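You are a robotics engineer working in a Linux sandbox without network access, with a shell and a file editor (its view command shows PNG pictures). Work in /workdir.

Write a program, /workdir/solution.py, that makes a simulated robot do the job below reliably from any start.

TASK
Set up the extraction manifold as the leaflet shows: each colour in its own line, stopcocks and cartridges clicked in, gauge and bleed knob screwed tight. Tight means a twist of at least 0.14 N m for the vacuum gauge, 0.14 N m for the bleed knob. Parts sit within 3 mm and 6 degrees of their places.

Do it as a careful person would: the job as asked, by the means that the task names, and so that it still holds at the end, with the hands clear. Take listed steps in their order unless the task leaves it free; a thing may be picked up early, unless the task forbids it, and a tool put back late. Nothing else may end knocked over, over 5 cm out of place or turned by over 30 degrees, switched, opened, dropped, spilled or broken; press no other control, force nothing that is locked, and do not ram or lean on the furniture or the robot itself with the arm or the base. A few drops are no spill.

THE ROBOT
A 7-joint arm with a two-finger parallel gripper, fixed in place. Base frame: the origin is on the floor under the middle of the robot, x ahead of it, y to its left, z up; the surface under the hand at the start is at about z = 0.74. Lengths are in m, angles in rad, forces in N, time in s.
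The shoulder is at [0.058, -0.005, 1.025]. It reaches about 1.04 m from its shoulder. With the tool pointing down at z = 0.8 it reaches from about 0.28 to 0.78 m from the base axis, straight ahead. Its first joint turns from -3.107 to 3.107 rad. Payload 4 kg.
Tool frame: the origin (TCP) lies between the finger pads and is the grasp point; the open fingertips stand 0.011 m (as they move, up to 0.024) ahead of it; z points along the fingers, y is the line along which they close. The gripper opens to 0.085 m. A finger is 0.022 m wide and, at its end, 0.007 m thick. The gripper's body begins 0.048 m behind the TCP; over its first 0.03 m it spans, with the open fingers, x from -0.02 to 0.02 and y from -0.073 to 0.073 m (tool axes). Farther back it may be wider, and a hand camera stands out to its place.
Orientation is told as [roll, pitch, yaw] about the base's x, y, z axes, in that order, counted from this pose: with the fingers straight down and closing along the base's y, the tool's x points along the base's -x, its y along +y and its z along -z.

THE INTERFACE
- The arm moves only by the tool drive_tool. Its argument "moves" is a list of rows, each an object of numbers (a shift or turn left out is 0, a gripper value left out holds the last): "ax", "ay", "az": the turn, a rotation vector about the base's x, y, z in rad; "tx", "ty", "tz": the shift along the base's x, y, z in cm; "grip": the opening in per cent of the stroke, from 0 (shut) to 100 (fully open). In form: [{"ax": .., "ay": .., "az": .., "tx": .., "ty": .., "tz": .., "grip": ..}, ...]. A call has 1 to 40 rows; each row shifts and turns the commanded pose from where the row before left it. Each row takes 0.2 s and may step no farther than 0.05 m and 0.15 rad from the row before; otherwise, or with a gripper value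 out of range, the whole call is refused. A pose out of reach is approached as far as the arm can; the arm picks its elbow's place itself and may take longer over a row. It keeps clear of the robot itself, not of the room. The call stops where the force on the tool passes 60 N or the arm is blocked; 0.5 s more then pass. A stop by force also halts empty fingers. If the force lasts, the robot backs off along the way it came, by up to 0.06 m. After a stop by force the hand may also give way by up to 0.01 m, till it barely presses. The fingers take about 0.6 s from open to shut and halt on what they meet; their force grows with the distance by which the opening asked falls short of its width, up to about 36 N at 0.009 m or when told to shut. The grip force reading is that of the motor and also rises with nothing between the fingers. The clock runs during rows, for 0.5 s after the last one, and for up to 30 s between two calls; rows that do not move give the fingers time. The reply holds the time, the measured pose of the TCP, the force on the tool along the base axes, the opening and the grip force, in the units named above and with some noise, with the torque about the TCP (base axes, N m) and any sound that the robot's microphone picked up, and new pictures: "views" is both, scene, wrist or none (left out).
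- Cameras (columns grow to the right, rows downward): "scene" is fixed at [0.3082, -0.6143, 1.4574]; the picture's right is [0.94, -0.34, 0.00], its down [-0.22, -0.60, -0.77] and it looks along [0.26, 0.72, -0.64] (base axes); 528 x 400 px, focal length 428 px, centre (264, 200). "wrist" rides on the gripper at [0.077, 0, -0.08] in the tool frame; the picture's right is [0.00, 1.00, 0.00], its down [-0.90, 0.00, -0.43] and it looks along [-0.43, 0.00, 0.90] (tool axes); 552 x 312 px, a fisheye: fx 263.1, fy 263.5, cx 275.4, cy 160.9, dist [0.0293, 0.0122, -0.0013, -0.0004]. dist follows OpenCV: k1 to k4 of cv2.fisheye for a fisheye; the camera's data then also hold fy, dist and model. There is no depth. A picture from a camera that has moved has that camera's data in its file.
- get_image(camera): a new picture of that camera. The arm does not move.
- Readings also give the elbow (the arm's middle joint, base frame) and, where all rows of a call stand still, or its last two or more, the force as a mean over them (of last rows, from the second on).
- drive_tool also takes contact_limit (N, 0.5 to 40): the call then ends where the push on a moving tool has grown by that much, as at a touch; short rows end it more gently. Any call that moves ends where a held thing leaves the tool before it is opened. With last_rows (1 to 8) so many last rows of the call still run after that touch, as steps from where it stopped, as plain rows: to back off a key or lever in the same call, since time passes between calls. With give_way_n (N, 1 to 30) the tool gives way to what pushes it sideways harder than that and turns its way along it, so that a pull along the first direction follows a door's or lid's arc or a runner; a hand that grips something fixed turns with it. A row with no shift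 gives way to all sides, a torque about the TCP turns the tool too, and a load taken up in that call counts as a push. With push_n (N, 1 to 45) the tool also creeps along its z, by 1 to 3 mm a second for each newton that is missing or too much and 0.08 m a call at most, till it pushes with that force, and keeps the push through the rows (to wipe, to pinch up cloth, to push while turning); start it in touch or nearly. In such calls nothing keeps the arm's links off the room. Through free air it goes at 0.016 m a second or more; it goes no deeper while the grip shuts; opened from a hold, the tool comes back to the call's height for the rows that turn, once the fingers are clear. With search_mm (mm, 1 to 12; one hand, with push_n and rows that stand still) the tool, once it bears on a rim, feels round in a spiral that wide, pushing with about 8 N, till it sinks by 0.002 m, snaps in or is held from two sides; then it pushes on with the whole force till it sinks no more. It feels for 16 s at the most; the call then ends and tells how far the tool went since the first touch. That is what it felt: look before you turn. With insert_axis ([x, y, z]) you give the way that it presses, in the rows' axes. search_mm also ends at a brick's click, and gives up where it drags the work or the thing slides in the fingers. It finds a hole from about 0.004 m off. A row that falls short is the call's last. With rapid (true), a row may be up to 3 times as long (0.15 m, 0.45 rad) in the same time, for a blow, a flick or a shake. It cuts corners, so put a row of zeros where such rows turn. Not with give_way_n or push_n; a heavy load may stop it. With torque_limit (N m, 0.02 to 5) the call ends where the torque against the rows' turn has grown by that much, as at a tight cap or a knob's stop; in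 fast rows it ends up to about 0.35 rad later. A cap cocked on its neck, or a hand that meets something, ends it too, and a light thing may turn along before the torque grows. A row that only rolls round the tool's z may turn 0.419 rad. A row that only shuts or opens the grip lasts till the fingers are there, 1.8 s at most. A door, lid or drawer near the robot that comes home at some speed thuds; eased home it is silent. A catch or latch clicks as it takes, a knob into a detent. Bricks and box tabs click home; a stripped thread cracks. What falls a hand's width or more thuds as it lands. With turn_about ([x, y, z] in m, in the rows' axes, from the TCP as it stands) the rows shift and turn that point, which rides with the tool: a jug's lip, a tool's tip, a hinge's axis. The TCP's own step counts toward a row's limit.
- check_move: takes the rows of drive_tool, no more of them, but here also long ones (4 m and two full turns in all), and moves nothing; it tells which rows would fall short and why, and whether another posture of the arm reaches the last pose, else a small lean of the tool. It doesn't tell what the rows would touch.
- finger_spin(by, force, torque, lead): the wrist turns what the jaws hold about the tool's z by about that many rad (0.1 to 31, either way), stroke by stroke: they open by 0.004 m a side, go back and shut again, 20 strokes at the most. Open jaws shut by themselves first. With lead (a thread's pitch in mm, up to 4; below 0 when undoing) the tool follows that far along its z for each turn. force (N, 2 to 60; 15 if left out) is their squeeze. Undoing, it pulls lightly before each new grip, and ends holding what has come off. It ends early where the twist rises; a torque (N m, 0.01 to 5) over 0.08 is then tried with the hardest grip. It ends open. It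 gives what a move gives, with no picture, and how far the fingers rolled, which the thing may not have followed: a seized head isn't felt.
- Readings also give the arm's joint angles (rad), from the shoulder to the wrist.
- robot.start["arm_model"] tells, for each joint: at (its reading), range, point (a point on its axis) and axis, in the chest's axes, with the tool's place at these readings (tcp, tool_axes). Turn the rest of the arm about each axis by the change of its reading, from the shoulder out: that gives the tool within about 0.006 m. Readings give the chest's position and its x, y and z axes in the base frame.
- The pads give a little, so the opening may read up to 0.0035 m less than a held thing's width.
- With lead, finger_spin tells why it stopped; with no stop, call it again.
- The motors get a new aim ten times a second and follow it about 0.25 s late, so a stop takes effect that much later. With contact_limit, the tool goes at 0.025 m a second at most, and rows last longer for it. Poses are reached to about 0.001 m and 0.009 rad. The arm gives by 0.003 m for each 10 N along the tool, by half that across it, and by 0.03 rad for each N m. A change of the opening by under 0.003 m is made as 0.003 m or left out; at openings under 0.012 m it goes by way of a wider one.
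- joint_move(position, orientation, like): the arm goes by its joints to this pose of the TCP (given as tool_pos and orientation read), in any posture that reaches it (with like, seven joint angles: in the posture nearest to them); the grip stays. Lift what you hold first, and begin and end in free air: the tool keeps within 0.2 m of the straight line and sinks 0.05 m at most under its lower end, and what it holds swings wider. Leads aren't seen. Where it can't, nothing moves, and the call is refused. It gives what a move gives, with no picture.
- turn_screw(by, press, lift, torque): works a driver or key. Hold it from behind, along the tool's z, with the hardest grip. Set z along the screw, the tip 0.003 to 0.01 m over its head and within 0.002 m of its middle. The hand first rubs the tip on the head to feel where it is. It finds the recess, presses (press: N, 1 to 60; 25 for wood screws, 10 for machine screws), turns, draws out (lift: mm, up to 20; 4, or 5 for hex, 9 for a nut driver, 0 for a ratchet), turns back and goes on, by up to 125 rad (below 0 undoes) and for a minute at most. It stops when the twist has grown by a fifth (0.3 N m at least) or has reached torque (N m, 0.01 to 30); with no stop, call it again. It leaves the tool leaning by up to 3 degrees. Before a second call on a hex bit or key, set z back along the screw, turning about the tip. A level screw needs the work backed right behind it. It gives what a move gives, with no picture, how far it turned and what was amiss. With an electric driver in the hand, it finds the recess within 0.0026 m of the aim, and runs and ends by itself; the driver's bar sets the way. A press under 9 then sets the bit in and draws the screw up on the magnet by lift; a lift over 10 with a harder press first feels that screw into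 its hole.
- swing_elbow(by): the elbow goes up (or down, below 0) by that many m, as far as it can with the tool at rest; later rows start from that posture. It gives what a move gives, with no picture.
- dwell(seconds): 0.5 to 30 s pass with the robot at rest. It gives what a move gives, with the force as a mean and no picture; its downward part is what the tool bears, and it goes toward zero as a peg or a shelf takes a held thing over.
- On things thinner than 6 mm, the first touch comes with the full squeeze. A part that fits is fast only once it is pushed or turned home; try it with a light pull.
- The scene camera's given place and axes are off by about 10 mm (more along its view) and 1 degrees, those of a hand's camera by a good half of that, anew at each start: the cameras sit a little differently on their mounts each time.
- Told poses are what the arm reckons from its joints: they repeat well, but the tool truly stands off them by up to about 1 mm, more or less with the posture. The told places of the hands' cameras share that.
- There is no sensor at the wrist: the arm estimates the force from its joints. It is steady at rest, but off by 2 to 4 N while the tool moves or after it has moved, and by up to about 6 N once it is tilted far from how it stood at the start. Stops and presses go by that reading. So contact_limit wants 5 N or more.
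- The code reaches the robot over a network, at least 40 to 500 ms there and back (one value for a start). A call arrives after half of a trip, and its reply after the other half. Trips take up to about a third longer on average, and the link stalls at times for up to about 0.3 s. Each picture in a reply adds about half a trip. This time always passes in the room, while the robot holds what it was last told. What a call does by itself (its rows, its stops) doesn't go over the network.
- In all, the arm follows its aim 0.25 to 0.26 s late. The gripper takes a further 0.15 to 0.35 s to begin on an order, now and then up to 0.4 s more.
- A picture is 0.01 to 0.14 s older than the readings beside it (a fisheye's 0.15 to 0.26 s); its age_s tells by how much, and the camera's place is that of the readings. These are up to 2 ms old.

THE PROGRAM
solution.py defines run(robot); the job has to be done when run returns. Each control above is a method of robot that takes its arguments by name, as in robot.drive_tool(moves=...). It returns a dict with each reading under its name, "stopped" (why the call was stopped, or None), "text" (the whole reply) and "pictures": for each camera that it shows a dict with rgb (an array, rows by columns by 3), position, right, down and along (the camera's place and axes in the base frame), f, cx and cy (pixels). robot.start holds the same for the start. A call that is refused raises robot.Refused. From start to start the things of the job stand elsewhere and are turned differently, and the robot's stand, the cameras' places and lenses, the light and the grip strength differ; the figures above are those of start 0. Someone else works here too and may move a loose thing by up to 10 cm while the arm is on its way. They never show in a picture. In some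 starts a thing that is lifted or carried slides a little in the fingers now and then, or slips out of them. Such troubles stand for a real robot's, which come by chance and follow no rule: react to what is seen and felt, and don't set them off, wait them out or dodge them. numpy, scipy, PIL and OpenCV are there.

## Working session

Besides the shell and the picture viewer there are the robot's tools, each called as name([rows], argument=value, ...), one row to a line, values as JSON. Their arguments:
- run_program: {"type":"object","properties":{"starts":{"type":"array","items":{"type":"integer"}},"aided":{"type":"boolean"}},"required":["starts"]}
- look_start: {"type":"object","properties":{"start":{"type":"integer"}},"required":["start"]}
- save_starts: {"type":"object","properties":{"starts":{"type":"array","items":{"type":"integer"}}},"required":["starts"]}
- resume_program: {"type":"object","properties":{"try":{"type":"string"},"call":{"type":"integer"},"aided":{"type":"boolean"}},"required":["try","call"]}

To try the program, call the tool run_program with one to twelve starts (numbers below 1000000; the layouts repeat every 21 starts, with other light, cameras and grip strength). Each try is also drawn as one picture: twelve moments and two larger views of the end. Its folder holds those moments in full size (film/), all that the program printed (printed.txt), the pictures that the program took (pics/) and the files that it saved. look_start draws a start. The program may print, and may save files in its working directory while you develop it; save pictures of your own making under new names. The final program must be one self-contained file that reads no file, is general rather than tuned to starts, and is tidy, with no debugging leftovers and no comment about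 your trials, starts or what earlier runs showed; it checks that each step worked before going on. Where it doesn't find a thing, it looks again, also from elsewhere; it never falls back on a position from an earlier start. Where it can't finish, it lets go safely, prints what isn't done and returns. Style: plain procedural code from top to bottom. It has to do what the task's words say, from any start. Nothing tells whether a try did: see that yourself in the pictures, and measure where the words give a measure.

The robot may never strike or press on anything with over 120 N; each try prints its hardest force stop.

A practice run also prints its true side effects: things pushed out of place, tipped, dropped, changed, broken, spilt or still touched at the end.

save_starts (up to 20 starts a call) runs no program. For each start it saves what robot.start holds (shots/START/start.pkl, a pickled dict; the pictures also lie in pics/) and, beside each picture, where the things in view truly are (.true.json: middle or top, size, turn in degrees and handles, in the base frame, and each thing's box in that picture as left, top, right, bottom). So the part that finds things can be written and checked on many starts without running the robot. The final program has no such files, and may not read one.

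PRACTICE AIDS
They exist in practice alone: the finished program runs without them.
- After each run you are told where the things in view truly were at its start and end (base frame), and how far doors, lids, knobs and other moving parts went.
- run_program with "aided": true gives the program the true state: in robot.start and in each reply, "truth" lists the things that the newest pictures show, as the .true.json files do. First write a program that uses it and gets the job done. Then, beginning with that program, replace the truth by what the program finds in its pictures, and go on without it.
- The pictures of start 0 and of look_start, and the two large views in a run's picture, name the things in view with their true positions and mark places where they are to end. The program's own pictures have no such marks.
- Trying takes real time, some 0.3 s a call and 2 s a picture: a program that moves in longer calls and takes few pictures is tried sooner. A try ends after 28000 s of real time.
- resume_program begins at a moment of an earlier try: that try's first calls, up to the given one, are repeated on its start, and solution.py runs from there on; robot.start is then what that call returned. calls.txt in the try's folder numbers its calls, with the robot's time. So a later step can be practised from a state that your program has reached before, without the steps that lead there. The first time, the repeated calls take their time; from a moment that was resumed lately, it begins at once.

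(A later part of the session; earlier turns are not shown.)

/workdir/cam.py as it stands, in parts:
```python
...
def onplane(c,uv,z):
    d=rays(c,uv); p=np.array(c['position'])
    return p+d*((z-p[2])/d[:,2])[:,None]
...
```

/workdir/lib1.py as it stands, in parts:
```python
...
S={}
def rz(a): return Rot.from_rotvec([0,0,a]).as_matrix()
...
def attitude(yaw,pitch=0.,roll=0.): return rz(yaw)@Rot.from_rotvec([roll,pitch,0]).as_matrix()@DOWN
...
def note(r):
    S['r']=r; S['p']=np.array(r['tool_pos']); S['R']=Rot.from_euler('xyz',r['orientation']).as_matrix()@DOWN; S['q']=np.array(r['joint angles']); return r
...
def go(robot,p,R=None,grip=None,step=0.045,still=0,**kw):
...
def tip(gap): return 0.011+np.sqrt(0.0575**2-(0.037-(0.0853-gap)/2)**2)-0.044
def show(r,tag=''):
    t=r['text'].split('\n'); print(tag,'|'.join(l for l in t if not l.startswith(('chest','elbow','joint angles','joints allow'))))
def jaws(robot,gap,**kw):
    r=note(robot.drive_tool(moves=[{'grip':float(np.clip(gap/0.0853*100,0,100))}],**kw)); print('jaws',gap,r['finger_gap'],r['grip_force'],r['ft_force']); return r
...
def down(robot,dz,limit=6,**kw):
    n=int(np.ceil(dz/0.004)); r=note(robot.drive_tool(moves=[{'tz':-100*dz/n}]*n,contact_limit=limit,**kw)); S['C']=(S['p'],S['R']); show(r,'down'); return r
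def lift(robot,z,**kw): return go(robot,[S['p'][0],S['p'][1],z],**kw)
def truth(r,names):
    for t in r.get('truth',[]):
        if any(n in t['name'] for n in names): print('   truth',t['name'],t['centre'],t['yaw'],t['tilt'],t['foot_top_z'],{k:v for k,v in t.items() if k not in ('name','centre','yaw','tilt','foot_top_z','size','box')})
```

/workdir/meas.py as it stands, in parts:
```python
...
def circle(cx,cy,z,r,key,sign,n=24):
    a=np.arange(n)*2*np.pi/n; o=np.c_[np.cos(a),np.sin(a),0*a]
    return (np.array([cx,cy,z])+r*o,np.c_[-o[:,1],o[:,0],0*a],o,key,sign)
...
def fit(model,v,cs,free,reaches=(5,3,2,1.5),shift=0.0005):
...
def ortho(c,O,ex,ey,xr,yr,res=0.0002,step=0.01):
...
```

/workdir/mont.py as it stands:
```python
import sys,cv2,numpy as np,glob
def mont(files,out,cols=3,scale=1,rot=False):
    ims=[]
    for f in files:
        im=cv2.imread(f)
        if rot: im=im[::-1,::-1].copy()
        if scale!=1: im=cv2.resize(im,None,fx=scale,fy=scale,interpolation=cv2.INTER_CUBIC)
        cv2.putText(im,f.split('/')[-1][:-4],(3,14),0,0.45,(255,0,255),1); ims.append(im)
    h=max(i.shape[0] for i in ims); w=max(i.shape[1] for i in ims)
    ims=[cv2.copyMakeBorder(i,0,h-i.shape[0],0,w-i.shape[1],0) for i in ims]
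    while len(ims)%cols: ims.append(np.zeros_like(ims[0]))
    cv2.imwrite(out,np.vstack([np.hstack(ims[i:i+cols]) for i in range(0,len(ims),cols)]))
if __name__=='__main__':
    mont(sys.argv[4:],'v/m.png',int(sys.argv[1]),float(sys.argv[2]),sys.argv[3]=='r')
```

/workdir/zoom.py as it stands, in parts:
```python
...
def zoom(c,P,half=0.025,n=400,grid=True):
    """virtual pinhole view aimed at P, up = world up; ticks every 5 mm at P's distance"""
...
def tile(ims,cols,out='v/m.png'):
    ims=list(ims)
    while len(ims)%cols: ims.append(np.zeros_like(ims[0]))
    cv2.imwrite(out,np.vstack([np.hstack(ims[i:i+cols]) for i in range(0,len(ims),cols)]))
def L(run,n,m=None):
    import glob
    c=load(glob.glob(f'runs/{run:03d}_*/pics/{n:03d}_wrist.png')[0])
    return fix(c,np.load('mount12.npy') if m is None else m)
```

run_program(starts=[12], aided=true)

```text
start 12: the program ran to its end; ended at 72 s after 30 calls; force stops 0; side effects: none; picture: runs/007_start12/film.png
truly, at the start (base frame, m): glass vacuum chamber middle [0.571, 0.087, 0.794], turned -87.0 degrees; tube carrier middle [0.388, 0.322, 0.783], turned -175.0 degrees; chamber lid middle [0.394, 0.138, 0.76], turned -106.0 degrees; collection tube middle [0.645, 0.336, 0.784], turned -84.0 degrees; sample cup middle [0.406, -0.2, 0.764], turned 138.0 degrees; collection tube middle [0.636, 0.428, 0.784], turned -84.0 degrees; sample cup middle [0.69, -0.212, 0.764], turned 96.0 degrees; collection tube middle [0.65, 0.291, 0.784], turned -84.0 degrees; sample cup middle [0.632, -0.33, 0.764], turned -104.0 degrees; collection tube middle [0.641, 0.382, 0.784], turned -84.0 degrees; sample cup middle [0.383, -0.312, 0.764], turned 156.0 degrees; stopcock middle [0.523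, -0.257, 0.746], turned -150.0 degrees; sorbent cartridge middle [0.602, 0.286, 0.779], turned -84.0 degrees; stopcock middle [0.694, -0.089, 0.746], turned 36.0 degrees; sorbent cartridge middle [0.597, 0.332, 0.779], turned -84.0 degrees; stopcock middle [0.484, -0.268, 0.746], turned 55.0 degrees
truly, at the end (base frame, m): glass vacuum chamber middle [0.571, 0.087, 0.794], turned -87.0 degrees; tube carrier middle [0.56, 0.117, 0.794], turned -87.0 degrees; chamber lid middle [0.56, 0.118, 0.861], turned -87.0 degrees; sample cup middle [0.406, -0.2, 0.764], turned 138.0 degrees; collection tube middle [0.636, 0.428, 0.784], turned -84.0 degrees; sample cup middle [0.69, -0.212, 0.764], turned 96.0 degrees; collection tube middle [0.649, 0.291, 0.784], turned -84.0 degrees; sample cup middle [0.632, -0.33, 0.764], turned -104.0 degrees; collection tube middle [0.64, 0.382, 0.784], turned -84.0 degrees; sample cup middle [0.383, -0.312, 0.764], turned 156.0 degrees; stopcock middle [0.523, -0.257, 0.746], turned -150.0 degrees; sorbent cartridge middle [0.601, 0.286, 0.779], turned -84.0 degrees; stopcock middle [0.694, -0.089, 0.746], turned 36.0 degrees; sorbent cartridge middle [0.597, 0.332, 0.779], turned -84.0 degrees; stopcock middle [0.484, -0.268, 0.746], turned 55.0 degrees; sorbent cartridge middle [0.588, 0.423, 0.779], turned -84.0 degrees
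 0.03 0.0299 0.1 [-1.2, 0.6, 0.9]
   truth glass vacuum chamber [0.571, 0.087, 0.794] -87.0 0 [0.74, 0.848] {}
   truth tube carrier [0.56, 0.118, 0.794] -87.0 0 [0.751, 0.837] {}
   truth chamber lid [0.394, 0.138, 0.76] -106.0 0 [0.74, 0.781] {}
jaws 0 0.0158 41.9 [-0.2, 0.7, 0.1]
tube held clock: 38.6|tool_pos: [0.6452, 0.3358, 0.9498]|orientation: [-0.002, 0.004, 1.677]|ft_force: [-1.1, 1.7, -0.2]|mean force: [-1.09, 1.63, -0.27]|torque: [-0.44, 0.14, -0.05]|finger_gap: 0.0158|grip_force: 41.9
down clock: 49.0|tool_pos: [0.5562, 0.1914, 0.8459]|orientation: [0.002, 0.003, -1.52]|ft_force: [-0.7, 0.1, 0.9]|torque: [-0.01, 0.16, -0.25]|finger_gap: 0.0158|grip_force: 41.2|stopped in row 12: the force on the tool changed by as much as was asked; the commanded pose now lies on the row's line, as far along as the tool got
   truth tube carrier [0.56, 0.117, 0.794] -87.0 0 [0.751, 0.837] {}
   truth collection tube [0.557, 0.189, 0.797] 93.0 0 [0.757, 0.837] {}
   truth collection tube [0.636, 0.428, 0.784] -84.0 0 [0.744, 0.824] {}
   truth collection tube [0.649, 0.291, 0.784] -84.0 0 [0.744, 0.824] {}
   truth collection tube [0.64, 0.382, 0.784] -84.0 0 [0.744, 0.824] {}
jaws 0.024 0.0245 0.0 [-0.7, 0.1, 0.6]
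   truth tube carrier [0.56, 0.117, 0.794] -87.0 0 [0.751, 0.837] {}
   truth collection tube [0.557, 0.189, 0.797] 93.0 0 [0.757, 0.837] {}
   truth collection tube [0.636, 0.428, 0.784] -84.0 0 [0.744, 0.824] {}
   truth collection tube [0.649, 0.291, 0.784] -84.0 0 [0.744, 0.824] {}
   truth collection tube [0.64, 0.382, 0.784] -84.0 0 [0.744, 0.824] {}
jaws 0 0.022 41.2 [-1.1, 1.5, 0.1]
lid held clock: 62.8|tool_pos: [0.3929, 0.1377, 0.9404]|orientation: [-0.005, -0.002, 2.873]|ft_force: [-0.9, 0.1, -3.7]|mean force: [-0.82, 0.17, -3.79]|torque: [0.05, 0.03, 0.08]|finger_gap: 0.022|grip_force: 41.5
down clock: 68.2|tool_pos: [0.5601, 0.1196, 0.8881]|orientation: [-0.005, -0.003, -3.088]|ft_force: [-0.7, 0.1, -1.7]|torque: [-0.11, 0.03, 0.01]|finger_gap: 0.022|grip_force: 41.8|stopped in row 6: the force on the tool changed by as much as was asked; the commanded pose now lies on the row's line, as far along as the tool got
   truth glass vacuum chamber [0.571, 0.087, 0.794] -87.0 0 [0.74, 0.848] {}
   truth chamber lid [0.56, 0.119, 0.862] -87.0 0 [0.841, 0.882] {}
jaws 0.034 0.0338 0.0 [-0.6, -0.2, 0.8]
   truth glass vacuum chamber [0.571, 0.087, 0.794] -87.0 0 [0.74, 0.848] {}
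   truth chamber lid [0.56, 0.118, 0.861] -87.0 0 [0.841, 0.882] {}
```

```bash
cd /workdir; head -8 runs/007_start12/printed.txt | cut -c1-400; python3 mont.py 3 1 n $(ls runs/007_start12/pics/*wrist.png | tail -n +2 | head -15)
```

```text
jaws 0 0.018 41.8 [-1.4, 0.0, -0.7]
carrier held clock: 14.1|tool_pos: [0.3877, 0.322, 0.9703]|orientation: [0.004, 0.0, 1.663]|ft_force: [-1.2, 0.8, -2.0]|mean force: [-1.12, 0.82, -1.9]|torque: [-0.24, 0.06, 0.09]|finger_gap: 0.018|grip_force: 41.7
down clock: 25.1|tool_pos: [0.5605, 0.1187, 0.8444]|orientation: [0.002, 0.0, -3.098]|ft_force: [-1.3, 0.3, 0.6]|torque: [0.01, -0.04, -0.14]|finger_gap: 0.018|grip_force: 42.4|stopped in row 28: the force on the tool changed by as much as was asked; the commanded pose now lies on the row's line, as far along as the tool got
   truth glass vacuum chamber [0.571, 0.087, 0.794] -87.0 0 [0.74, 0.848] {}
   truth tube carrier [0.56, 0.118, 0.794] -88.0 0 [0.751, 0.837] {}
   truth chamber lid [0.394, 0.138, 0.76] -106.0 0 [0.74, 0.781] {}
jaws 0.03 0.0299 0.1 [-1.2, 0.6, 0.9]
   truth glass vacuum chamber [0.571, 0.087, 0.794] -87.0 0 [0.74, 0.848] {}
```

View /workdir/v/m.png

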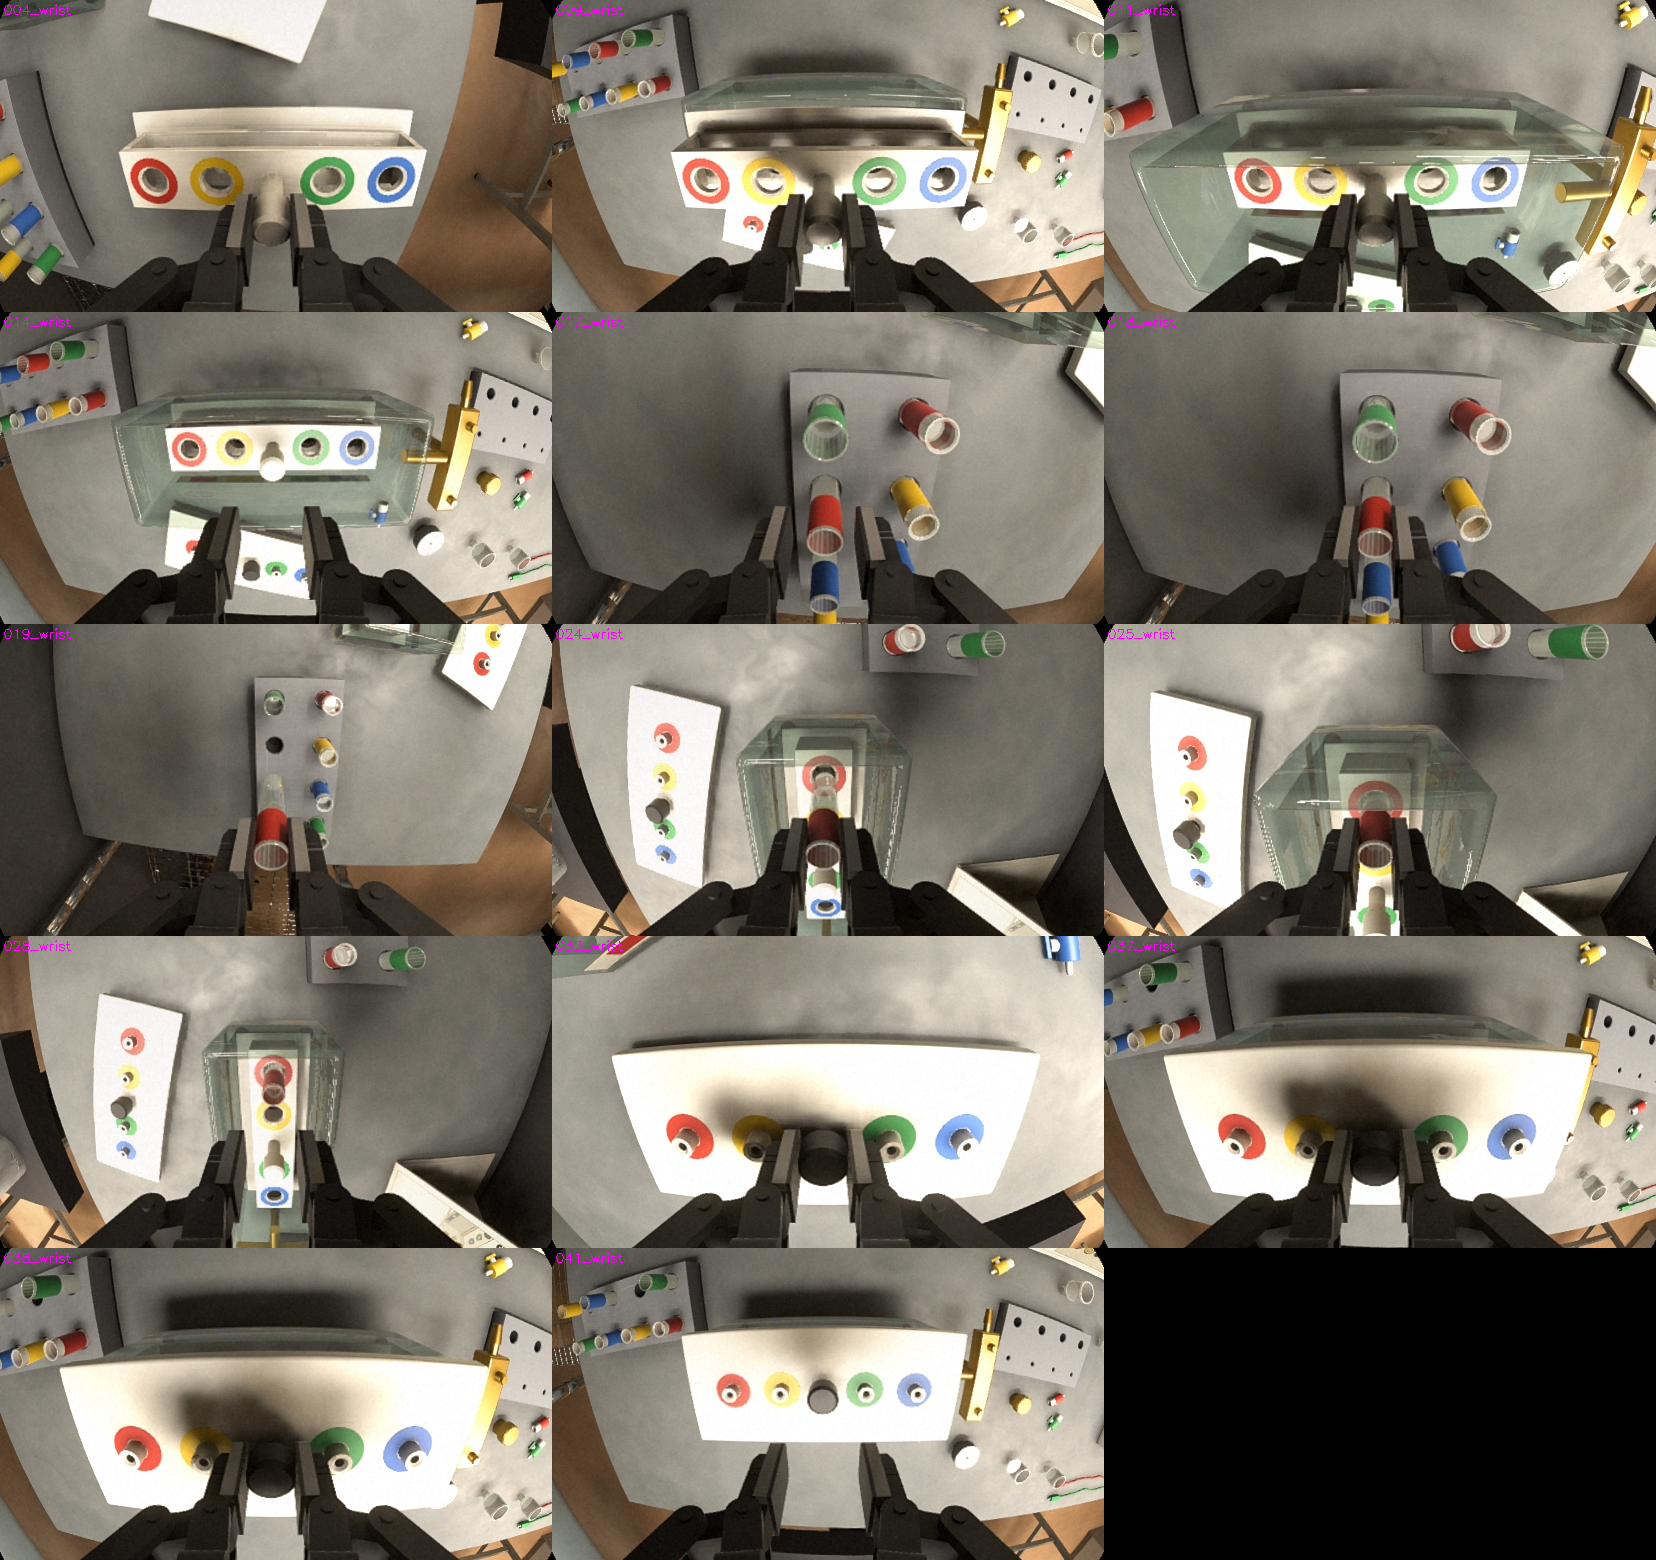

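```bash
cd /workdir
cat > m4.py <<'E'
from meas import *
def kn(v,c): return [circle(v['x'],v['y'],v['z'],v['r'],'sat',1)]
cs=[L(6,n) for n in (5,7,8,9,11,14,15)]+[L(4,n) for n in (25,52,48)]
print(onplane(cs[0],[[334,52]],0.762),onplane(cs[5],[[166,130]],0.762))
v,cc=fit(kn,dict(x=0.5185,y=-0.168,z=0.762,r=0.014),cs,['x','y','r'],(8,6,4,2))
def ga(v,c): return [circle(v['x'],v['y'],v['z'],v['r'],'lum',1)]
fit(ga,dict(x=0.432,y=-0.092,z=0.768,r=0.018),[L(6,n) for n in (8,14,28,31,22)]+[L(4,n) for n in (48,44,17)],['x','y','z','r'],(5,4,2))
c=L(4,52); P=np.array([v['x'],v['y'],0.74]); d=P-c['position']; d[2]=0; d/=np.linalg.norm(d); e=np.array([d[1],-d[0],0])
a=ortho(c,P,e,[0,0,1],(-0.025,0.025),(-0.015,0.04),0.0001,0.005)
c=L(4,48); P=np.array([0.432,-0.092,0.74]); d=P-c['position']; d[2]=0; d/=np.linalg.norm(d); e=np.array([d[1],-d[0],0])
b=ortho(c,P,e,[0,0,1],(-0.025,0.025),(-0.015,0.04),0.0001,0.005)
c=L(4,52); P=np.array([0.632,-0.33,0.74]); d=P-c['position']; d[2]=0; d/=np.linalg.norm(d); e=np.array([d[1],-d[0],0])
f=ortho(c,P,e,[0,0,1],(-0.025,0.025),(-0.003,0.052),0.0001,0.005)
cv2.imwrite('v/m.png',np.hstack([x[:549] for x in (a,b,f)]))
E
python3 m4.py
```

```text
[[ 0.5154 -0.1664  0.762 ]] [[ 0.5178 -0.1658  0.762 ]]
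{'x': 516.75, 'y': -165.92, 'r': 14.75} n 200 med 0.47
{'x': 432.92, 'y': -92.01, 'z': 767.89, 'r': 20.04} n 158 med 0.25
```

View /workdir/v/m.png

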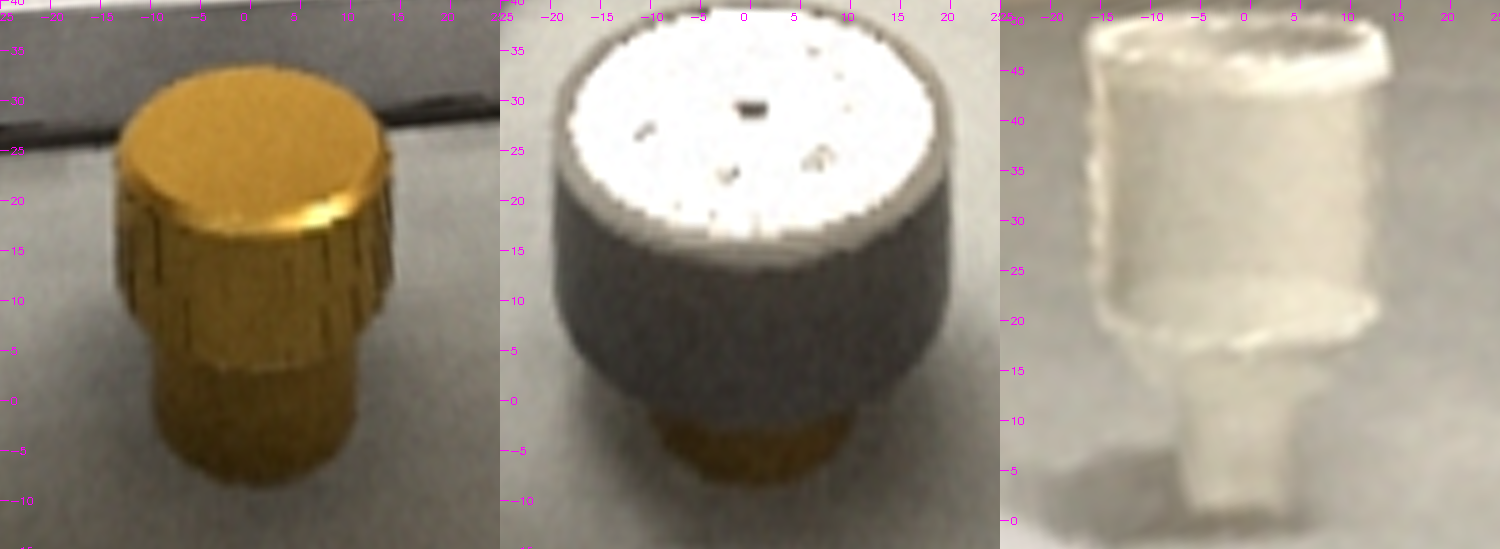

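```bash
cd /workdir; cat > ex.py <<'E'
CH=np.array([0.560,0.1187,0]); CY=np.radians(-87.06)
def cp(x,y,z): return CH+rz(CY)@[x,y,0]+[0,0,z]
def run(robot):
    note(robot.start)
    for xy,w,y in (([0.517,-0.166],0.028,-0.036),([0.4325,-0.092],0.04,0.032)):
        R=attitude(np.pi); z=0.753+tip(w)
        go(robot,[*xy,0.95],R,grip=w+0.016); go(robot,[*xy,z],step=0.03); jaws(robot,0,views='wrist')
        lift(robot,0.92); go(robot,cp(0.1603,y,0.92),attitude(CY+np.radians(270))); go(robot,cp(0.1603,y,z+0.097),views='wrist',still=1)
        r=down(robot,0.02,views='wrist'); truth(r,['gauge','knob'])
        for k in range(3):
            r=note(robot.finger_spin(by=12,force=20,torque=0.2,lead=1.25)); show(r,'spin')
            r=robot.get_image(camera='wrist'); truth(r,['gauge','knob','chamber'])
        S['C']=(S['p'],S['R']); jaws(robot,w+0.012); r=lift(robot,0.93,views='wrist'); truth(r,['gauge','knob','chamber'])
E
cat lib1.py ex.py > solution.py
```

```text
(no output)
```

resume_program(try="007_start12", call=30, aided=true)

```text
start 12: the program ran to its end; ended at 383 s after 30 calls; force stops 0; side effects: none; picture: runs/008_start12/film.png
truly, at the start (base frame, m): glass vacuum chamber middle [0.571, 0.087, 0.794], turned -87.0 degrees; tube carrier middle [0.388, 0.322, 0.783], turned -175.0 degrees; chamber lid middle [0.394, 0.138, 0.76], turned -106.0 degrees; collection tube middle [0.645, 0.336, 0.784], turned -84.0 degrees; sample cup middle [0.406, -0.2, 0.764], turned 138.0 degrees; collection tube middle [0.636, 0.428, 0.784], turned -84.0 degrees; sample cup middle [0.69, -0.212, 0.764], turned 96.0 degrees; collection tube middle [0.65, 0.291, 0.784], turned -84.0 degrees; sample cup middle [0.632, -0.33, 0.764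], turned -104.0 degrees; collection tube middle [0.641, 0.382, 0.784], turned -84.0 degrees; sample cup middle [0.383, -0.312, 0.764], turned 156.0 degrees; stopcock middle [0.523, -0.257, 0.746], turned -150.0 degrees; sorbent cartridge middle [0.602, 0.286, 0.779], turned -84.0 degrees; stopcock middle [0.694, -0.089, 0.746], turned 36.0 degrees; sorbent cartridge middle [0.597, 0.332, 0.779], turned -84.0 degrees; stopcock middle [0.484, -0.268, 0.746], turned 55.0 degrees
truly, at the end (base frame, m): glass vacuum chamber middle [0.571, 0.087, 0.794], turned -87.0 degrees; tube carrier middle [0.56, 0.117, 0.794], turned -87.0 degrees; chamber lid middle [0.56, 0.118, 0.861], turned -87.0 degrees; sample cup middle [0.406, -0.2, 0.764], turned 138.0 degrees; collection tube middle [0.636, 0.428, 0.784], turned -84.0 degrees; sample cup middle [0.69, -0.212, 0.764], turned 96.0 degrees; collection tube middle [0.649, 0.291, 0.784], turned -84.0 degrees; sample cup middle [0.632, -0.33, 0.764], turned -104.0 degrees; collection tube middle [0.64, 0.382, 0.784], turned -84.0 degrees; sample cup middle [0.383, -0.312, 0.764], turned 156.0 degrees; stopcock middle [0.523, -0.257, 0.746], turned -150.0 degrees; stopcock middle [0.694, -0.089, 0.746], turned 36.0 degrees; sorbent cartridge middle [0.597, 0.332, 0.779], turned -84.0 degrees; stopcock middle [0.484, -0.268, 0.746], turned 55.0 degrees; sorbent cartridge middle [0.588, 0.423, 0.779], turned -84.0 degrees; stopcock middle [0.464, -0.014, 0.746], turned 92.0 degrees
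{}
   truth chamber lid [0.56, 0.118, 0.861] -87.0 0 [0.841, 0.882] {}
spin clock: 256.5|tool_pos: [0.532, -0.043, 0.8595]|orientation: [0.003, 0.0, 1.738]|ft_force: [-0.9, 0.4, 0.2]|mean force: [-0.93, 0.41, 0.35]|torque: [-0.19, 0.23, -0.17]|finger_gap: 0.0403|grip_force: 0.1|fingers rolled: 12.008|strokes: 6
   truth glass vacuum chamber [0.571, 0.087, 0.794] -87.0 0 [0.74, 0.848] {}
   truth chamber lid [0.56, 0.118, 0.861] -87.0 0 [0.841, 0.882] {}
jaws 0.04 0.0403 0.0 [-0.9, 0.5, 0.5]
   truth glass vacuum chamber [0.571, 0.087, 0.794] -87.0 0 [0.74, 0.848] {}
   truth chamber lid [0.56, 0.118, 0.861] -87.0 0 [0.841, 0.882] {}
jaws 0 0.0392 41.9 [-0.2, 0.5, 0.9]
down clock: 274.2|tool_pos: [0.5996, -0.0393, 0.8606]|orientation: [0.004, 0.002, -3.088]|ft_force: [-0.3, -0.3, 1.3]|torque: [0.11, 0.07, -0.24]|finger_gap: 0.0392|grip_force: 41.6|stopped in row 5: the force on the tool changed by as much as was asked; the commanded pose now lies on the row's line, as far along as the tool got
spin clock: 323.9|tool_pos: [0.6009, -0.0397, 0.8582]|orientation: [0.009, 0.007, 0.621]|ft_force: [-1.0, -0.5, 1.1]|mean force: [-0.8, -0.68, 1.08]|torque: [0.04, -0.12, -0.16]|finger_gap: 0.058|grip_force: 0.1|fingers rolled: 12.008|strokes: 5
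   truth glass vacuum chamber [0.571, 0.087, 0.794] -87.0 0 [0.74, 0.848] {}
   truth chamber lid [0.56, 0.118, 0.861] -87.0 0 [0.841, 0.882] {}
spin clock: 367.0|tool_pos: [0.6005, -0.0394, 0.8575]|orientation: [0.016, -0.009, 1.174]|ft_force: [0.3, 0.0, 1.2]|mean force: [0.15, 0.01, 1.21]|torque: [-0.19, 0.18, -0.02]|finger_gap: 0.0583|grip_force: 0.1|fingers rolled: 6.493|strokes: 4|stopped: the twist at the wrist rose to the torque asked for
   truth glass vacuum chamber [0.571, 0.087, 0.794] -87.0 0 [0.74, 0.848] {}
   truth chamber lid [0.56, 0.118, 0.861] -87.0 0 [0.841, 0.882] {}
spin clock: 379.9|tool_pos: [0.6005, -0.0392, 0.8579]|orientation: [0.016, -0.009, 1.138]|ft_force: [-0.6, 0.3, 1.7]|mean force: [-0.63, 0.47, 1.66]|torque: [-0.13, 0.09, -0.11]|finger_gap: 0.0583|grip_force: 0.0|fingers rolled: 0.017|strokes: 2|stopped: the twist at the wrist rose to the torque asked for
   truth glass vacuum chamber [0.571, 0.087, 0.794] -87.0 0 [0.74, 0.848] {}
   truth chamber lid [0.56, 0.118, 0.861] -87.0 0 [0.841, 0.882] {}
jaws 0.052000000000000005 0.0515 0.0 [-0.7, 0.4, 1.7]
   truth glass vacuum chamber [0.571, 0.087, 0.794] -87.0 0 [0.74, 0.848] {}
   truth chamber lid [0.56, 0.118, 0.861] -87.0 0 [0.841, 0.882] {}
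```

```bash
cd /workdir; grep -v truth runs/008_start12/printed.txt | head -5 | cut -c1-400; python3 mont.py 3 1 n $(ls runs/008_start12/pics/*wrist.png | tail -n 14| head -14 | sed -n '2,3p;4p;7p;9,10p;11,12p;14p')
```

```text
jaws 0 0.0266 41.6 [-0.5, 0.2, -0.2]
down clock: 84.6|tool_pos: [0.5326, -0.0428, 0.8666]|orientation: [0.004, 0.002, -3.087]|ft_force: [-0.6, -0.3, 0.9]|torque: [0.13, 0.09, -0.11]|finger_gap: 0.0266|grip_force: 41.7|stopped in row 4: the force on the tool changed by as much as was asked; the commanded pose now lies on the row's line, as far along as the tool got
spin clock: 133.8|tool_pos: [0.5322, -0.0429, 0.8641]|orientation: [0.007, 0.01, 0.62]|ft_force: [-0.7, 0.8, 0.8]|mean force: [-0.66, 0.84, 0.7]|torque: [-0.21, -0.1, -0.07]|finger_gap: 0.0403|grip_force: 0.1|fingers rolled: 12.008|strokes: 5
spin clock: 195.2|tool_pos: [0.532, -0.0429, 0.8615]|orientation: [0.009, 0.004, 1.183]|ft_force: [-0.3, 0.5, 0.3]|mean force: [-0.3, 0.42, 0.23]|torque: [0.08, 0.09, 0.08]|finger_gap: 0.0403|grip_force: 0.0|fingers rolled: 12.008|strokes: 5
spin clock: 256.5|tool_pos: [0.532, -0.043, 0.8595]|orientation: [0.003, 0.0, 1.738]|ft_force: [-0.9, 0.4, 0.2]|mean force: [-0.93, 0.41, 0.35]|torque: [-0.19, 0.23, -0.17]|finger_gap: 0.0403|grip_force: 0.1|fingers rolled: 12.008|strokes: 6
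```

View /workdir/v/m.png

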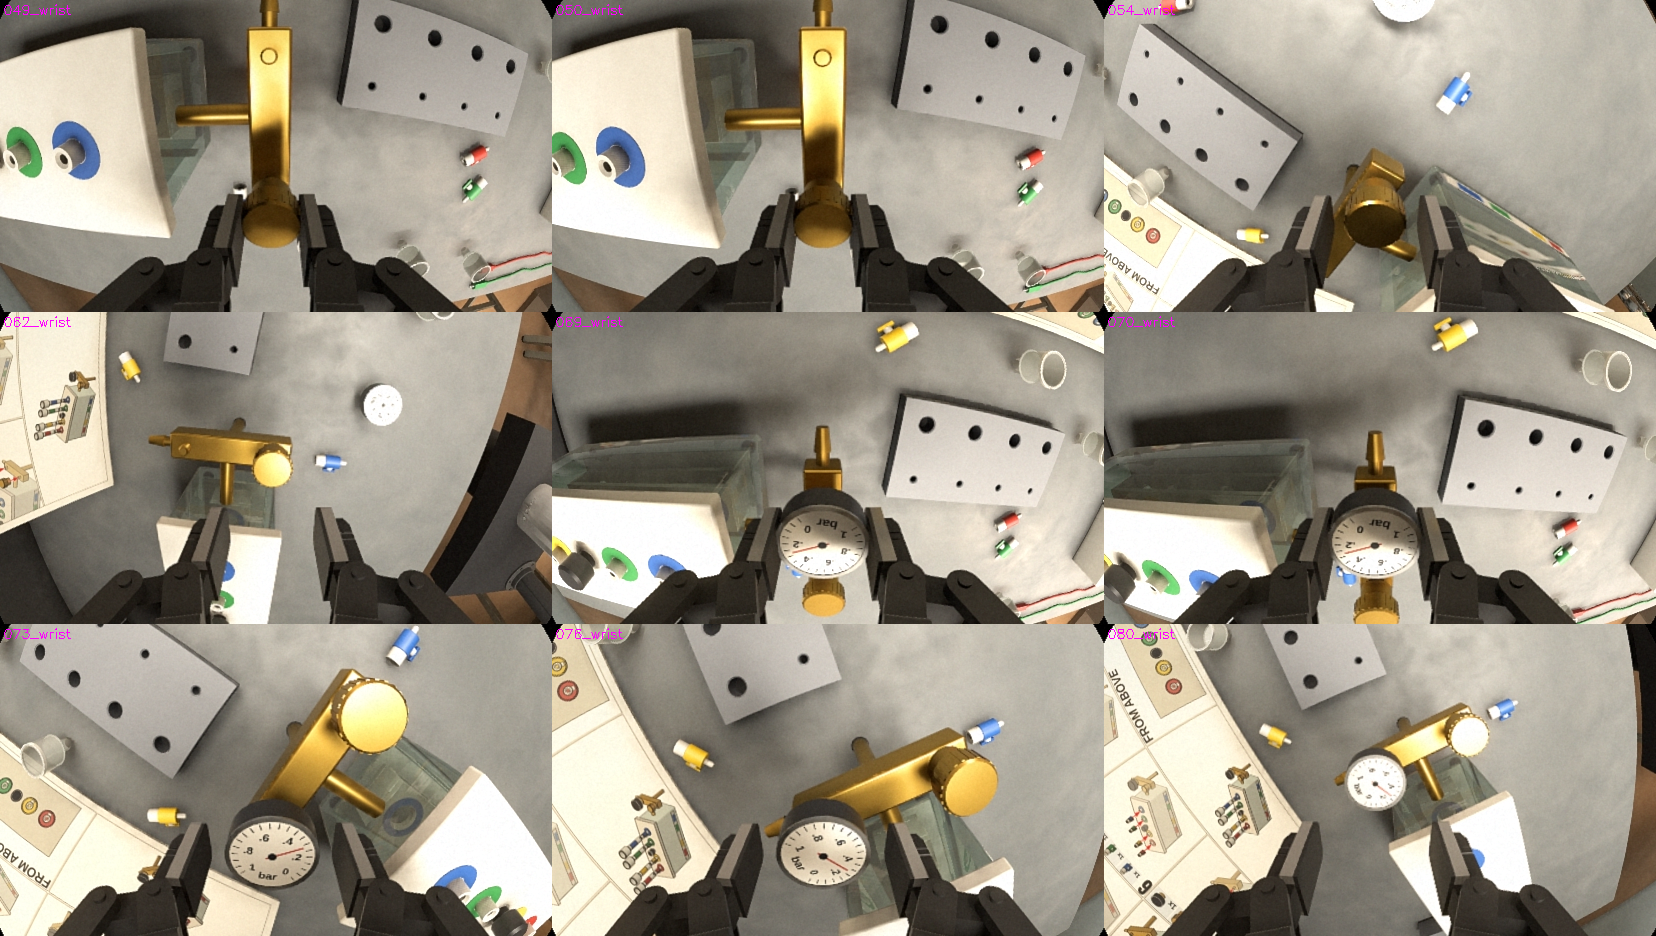

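```bash
cd /workdir; cat runs/008_start12/calls.txt | sed -n '28,45p' | tr '\n' ';'; cat >> lib1.py <<'E'
def push(robot,n,rows=5,**kw):
    r=note(robot.drive_tool(moves=[{}]*rows,push_n=n,**kw)); S['C']=(S['p'],S['R']); show(r,'push%g'%n); return r
E
cat > ex.py <<'E'
CH=np.array([0.560,0.1187,0]); CY=np.radians(-87.06)
def cp(x,y,z): return CH+rz(CY)@[x,y,0]+[0,0,z]
def run(robot):
    note(robot.start)
    for xy,w,y in (([0.517,-0.166],0.028,-0.036),):
        R=attitude(np.pi); z=0.753+tip(w)
        go(robot,[*xy,0.95],R,grip=w+0.016); go(robot,[*xy,z],step=0.03); jaws(robot,0,views='wrist')
        lift(robot,0.92); go(robot,cp(0.1603,y,0.92),attitude(CY+np.radians(270))); go(robot,cp(0.1603,y,z+0.097))
        r=down(robot,0.02)
        push(robot,8,search_mm=4,views='wrist')
        r=note(robot.finger_spin(by=30,force=20,torque=0.2,lead=1.5)); show(r,'spin')
        for t in (0.3,0.45,0.7,1.0):
            r=note(robot.finger_spin(by=3,force=20,torque=t,lead=1.5)); show(r,'spin%g'%t)
        S['C']=(S['p'],S['R']); jaws(robot,w+0.012); r=lift(robot,0.93,views='wrist'); truth(r,['gauge','knob','chamber'])
E
cat lib1.py ex.py > solution.py
```

```text
28 68.2 s drive_tool;29 69.7 s drive_tool;30 71.2 s drive_tool;31 73.8 s drive_tool;32 75.9 s drive_tool;33 77.9 s drive_tool;34 79.7 s drive_tool;35 81.4 s drive_tool;36 82.8 s drive_tool;37 84.6 s drive_tool;38 133.8 s finger_spin;39 134.2 s get_image;40 195.2 s finger_spin;41 195.6 s get_image;42 256.5 s finger_spin;43 256.9 s get_image;44 258.1 s drive_tool;45 259.5 s drive_tool;
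```

resume_program(try="007_start12", call=30, aided=true)

```text
start 12: the program ran to its end; ended at 280 s after 16 calls; force stops 0; side effects: none; picture: runs/009_start12/film.png
truly, at the start (base frame, m): glass vacuum chamber middle [0.571, 0.087, 0.794], turned -87.0 degrees; tube carrier middle [0.388, 0.322, 0.783], turned -175.0 degrees; chamber lid middle [0.394, 0.138, 0.76], turned -106.0 degrees; collection tube middle [0.645, 0.336, 0.784], turned -84.0 degrees; sample cup middle [0.406, -0.2, 0.764], turned 138.0 degrees; collection tube middle [0.636, 0.428, 0.784], turned -84.0 degrees; sample cup middle [0.69, -0.212, 0.764], turned 96.0 degrees; collection tube middle [0.65, 0.291, 0.784], turned -84.0 degrees; sample cup middle [0.632, -0.33, 0.764], turned -104.0 degrees; collection tube middle [0.641, 0.382, 0.784], turned -84.0 degrees; sample cup middle [0.383, -0.312, 0.764], turned 156.0 degrees; stopcock middle [0.523, -0.257, 0.746], turned -150.0 degrees; sorbent cartridge middle [0.602, 0.286, 0.779], turned -84.0 degrees; stopcock middle [0.694, -0.089, 0.746], turned 36.0 degrees; sorbent cartridge middle [0.597, 0.332, 0.779], turned -84.0 degrees; stopcock middle [0.484, -0.268, 0.746], turned 55.0 degrees
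truly, at the end (base frame, m): glass vacuum chamber middle [0.57, 0.084, 0.794], turned -90.0 degrees; tube carrier middle [0.561, 0.115, 0.794], turned -90.0 degrees; chamber lid middle [0.561, 0.116, 0.861], turned -90.0 degrees; sample cup middle [0.406, -0.2, 0.764], turned 138.0 degrees; collection tube middle [0.636, 0.428, 0.784], turned -84.0 degrees; sample cup middle [0.69, -0.212, 0.764], turned 96.0 degrees; collection tube middle [0.649, 0.291, 0.784], turned -84.0 degrees; sample cup middle [0.632, -0.33, 0.764], turned -104.0 degrees; collection tube middle [0.64, 0.382, 0.784], turned -84.0 degrees; sample cup middle [0.383, -0.312, 0.764], turned 156.0 degrees; stopcock middle [0.523, -0.257, 0.746], turned -150.0 degrees; stopcock middle [0.694, -0.089, 0.746], turned 36.0 degrees; sorbent cartridge middle [0.597, 0.332, 0.779], turned -84.0 degrees; stopcock middle [0.484, -0.268, 0.746], turned 55.0 degrees; sorbent cartridge middle [0.588, 0.423, 0.779], turned -84.0 degrees; stopcock middle [0.464, -0.014, 0.746], turned 92.0 degrees
jaws 0 0.0266 41.7 [-1.2, 0.4, 0.1]
down clock: 86.0|tool_pos: [0.5328, -0.0428, 0.8676]|orientation: [0.002, -0.003, -3.093]|ft_force: [-0.6, 1.1, 1.2]|torque: [-0.05, 0.07, -0.03]|finger_gap: 0.0263|grip_force: 41.3|stopped in row 4: the force on the tool changed by as much as was asked; the commanded pose now lies on the row's line, as far along as the tool got
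push8 clock: 103.5|tool_pos: [0.5266, -0.0434, 0.8671]|orientation: [-0.002, 0.007, -3.128]|ft_force: [-1.6, -0.1, 9.8]|mean force: [-1.1, 1.15, 8.14]|torque: [0.19, 0.12, -0.14]|finger_gap: 0.0263|grip_force: 41.4|the tool went since the first touch: [-0.0062, -0.0005, -0.0005]
spin clock: 167.5|tool_pos: [0.5258, -0.0438, 0.8643]|orientation: [0.004, 0.012, -0.681]|ft_force: [-0.8, 0.0, -0.5]|mean force: [-0.6, -0.22, -1.03]|torque: [-0.01, 0.17, -0.25]|finger_gap: 0.0396|grip_force: 0.0|fingers rolled: 16.406|strokes: 6
spin0.3 clock: 192.8|tool_pos: [0.5256, -0.0437, 0.864]|orientation: [0.01, 0.01, -0.544]|ft_force: [-1.2, 1.1, 1.2]|mean force: [-1.12, 1.11, 1.24]|torque: [-0.2, -0.05, -0.05]|finger_gap: 0.0396|grip_force: 0.0|fingers rolled: 3.002|strokes: 3
spin0.45 clock: 217.6|tool_pos: [0.5255, -0.0438, 0.8636]|orientation: [0.017, 0.012, -0.405]|ft_force: [-0.6, 0.4, 0.3]|mean force: [-0.61, 0.33, 0.27]|torque: [-0.01, 0.13, 0.02]|finger_gap: 0.0396|grip_force: 0.0|fingers rolled: 3.002|strokes: 3
spin0.7 clock: 242.7|tool_pos: [0.5253, -0.0438, 0.8631]|orientation: [0.018, 0.007, -0.267]|ft_force: [-0.6, -0.4, 1.8]|mean force: [-0.54, -0.31, 1.63]|torque: [0.12, 0.2, 0.04]|finger_gap: 0.0396|grip_force: 0.0|fingers rolled: 3.002|strokes: 3
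spin1 clock: 267.3|tool_pos: [0.526, -0.0437, 0.8629]|orientation: [0.016, 0.002, -0.133]|ft_force: [-0.9, 0.6, 0.2]|mean force: [-0.83, 0.52, 0.23]|torque: [-0.11, 0.23, -0.19]|finger_gap: 0.0396|grip_force: 0.0|fingers rolled: 3.002|strokes: 3
jaws 0.04 0.0396 0.1 [-0.8, 0.6, 0.3]
   truth glass vacuum chamber [0.57, 0.084, 0.794] -90.0 0 [0.74, 0.848] {}
   truth chamber lid [0.561, 0.116, 0.861] -90.0 0 [0.841, 0.882] {}
```

```bash
cd /workdir; grep -v truth runs/009_start12/printed.txt | head -3 | cut -c1-500
```

```text
jaws 0 0.0266 41.7 [-1.2, 0.4, 0.1]
down clock: 86.0|tool_pos: [0.5328, -0.0428, 0.8676]|orientation: [0.002, -0.003, -3.093]|ft_force: [-0.6, 1.1, 1.2]|torque: [-0.05, 0.07, -0.03]|finger_gap: 0.0263|grip_force: 41.3|stopped in row 4: the force on the tool changed by as much as was asked; the commanded pose now lies on the row's line, as far along as the tool got
push8 clock: 103.5|tool_pos: [0.5266, -0.0434, 0.8671]|orientation: [-0.002, 0.007, -3.128]|ft_force: [-1.6, -0.1, 9.8]|mean force: [-1.1, 1.15, 8.14]|torque: [0.19, 0.12, -0.14]|finger_gap: 0.0263|grip_force: 41.4|the tool went since the first touch: [-0.0062, -0.0005, -0.0005]
```

```bash
cd /workdir; ls runs/009_start12/pics/*wrist.png | tail -3; cat > m5.py <<'E'
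from meas import *
def kn(v,c): return [circle(v['x'],v['y'],v['z'],v['r'],'lum',1)]
cs=[L(6,n) for n in (5,7,8,12,14,15)]+[L(4,n) for n in (25,)]
v,cc=fit(kn,dict(x=0.517,y=-0.166,z=0.7645,r=0.013),cs,['x','y','z','r'],(3,2,2))
import glob
O=np.array([0.560,0.1187,0]);R=rz(np.radians(-87.06))
K=O+R@[0.1603,-0.036,0.84]
f9=[int(f[-13:-10]) for f in sorted(glob.glob('runs/009*/pics/*wrist.png'))[-2:]]
tile([zoom(L(8,n),K,0.03) for n in (49,50,54,62,73,76)]+[zoom(L(9,n),K,0.03) for n in f9],4)
E
python3 m5.py
```

```text
runs/009_start12/pics/047_wrist.png
runs/009_start12/pics/053_wrist.png
runs/009_start12/pics/067_wrist.png
{'x': 517.13, 'y': -166.18, 'z': 765.3, 'r': 12.54} n 165 med 0.17
```

View /workdir/v/m.png

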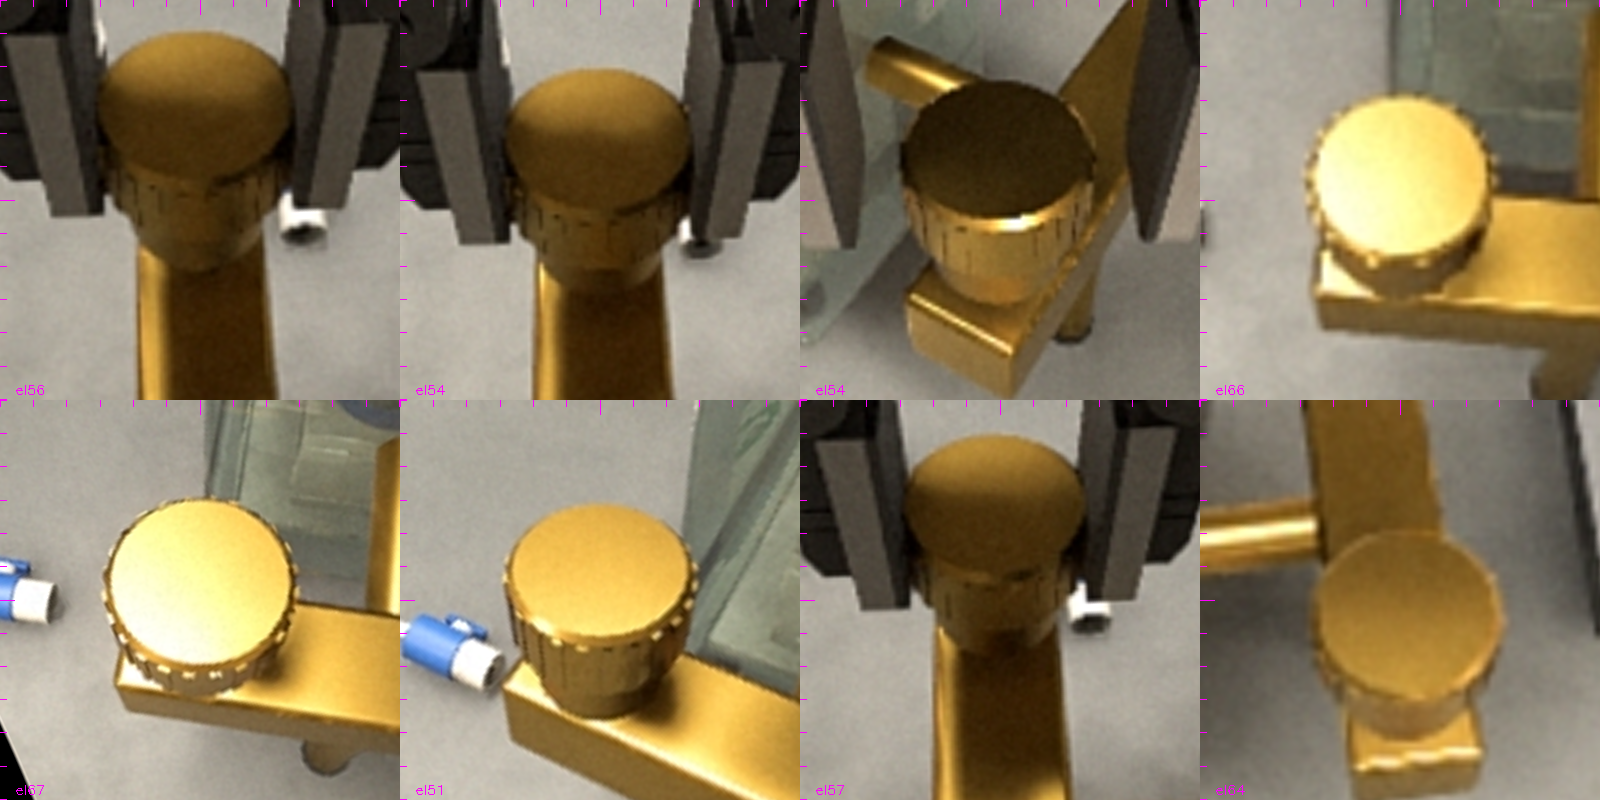

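```bash
cd /workdir; ls runs/008_start12/pics/*wrist.png | tail -14 | xargs -n1 basename | tr '\n' ' '; cat > m5.py <<'E'
from meas import *
def kn(v,c): return [circle(v['x'],v['y'],v['z'],v['r'],'lum',0)]
O=np.array([0.560,0.1187,0]);R=rz(np.radians(-87.06))
K=O+R@[0.1603,-0.036,0.84]; print(K)
v,cc=fit(kn,dict(x=K[0],y=K[1],z=0.847,r=0.0125),[L(8,n) for n in (62,73,76,80)],['x','y','z','r'],(4,3,2,2))
print(R.T@([v['x'],v['y'],0]-O))
for n in (49,50,54,57,60):
    try: c=L(8,n)
    except IndexError: continue
    print(n); fit(kn,dict(v,z={49:0.862,50:0.855}.get(n,0.851)),[c],['z'],(6,4,2,2))
def ga(v,c): return [circle(v['x'],v['y'],v['z'],v['r'],'lum',1)]
K=O+R@[0.1603,0.032,0.84]
v,_=fit(ga,dict(x=K[0],y=K[1],z=0.8485,r=0.0185),[L(8,n) for n in (76,80)],['x','y','z','r'],(3,2,2));print(R.T@([v['x'],v['y'],0]-O))
E
python3 m5.py
```

```text
045_wrist.png 049_wrist.png 050_wrist.png 054_wrist.png 057_wrist.png 060_wrist.png 062_wrist.png 065_wrist.png 069_wrist.png 070_wrist.png 073_wrist.png 076_wrist.png 078_wrist.png 080_wrist.png [ 0.5323 -0.0432  0.84  ]
{'x': 531.8, 'y': -42.12, 'z': 846.65, 'r': 12.67} n 93 med 0.18
[ 0.1592 -0.0364  0.    ]
49
{'z': 862.02} n 17 med 0.91
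50
{'z': 854.6} n 22 med 0.38
54
{'z': 852.32} n 19 med 0.34
57
{'z': 849.37} n 22 med 0.23
60
{'z': 847.1} n 17 med 0.16
{'x': 600.74, 'y': -37.13, 'z': 845.29, 'r': 20.02} n 40 med 0.32
[0.1577 0.0327 0.    ]
```

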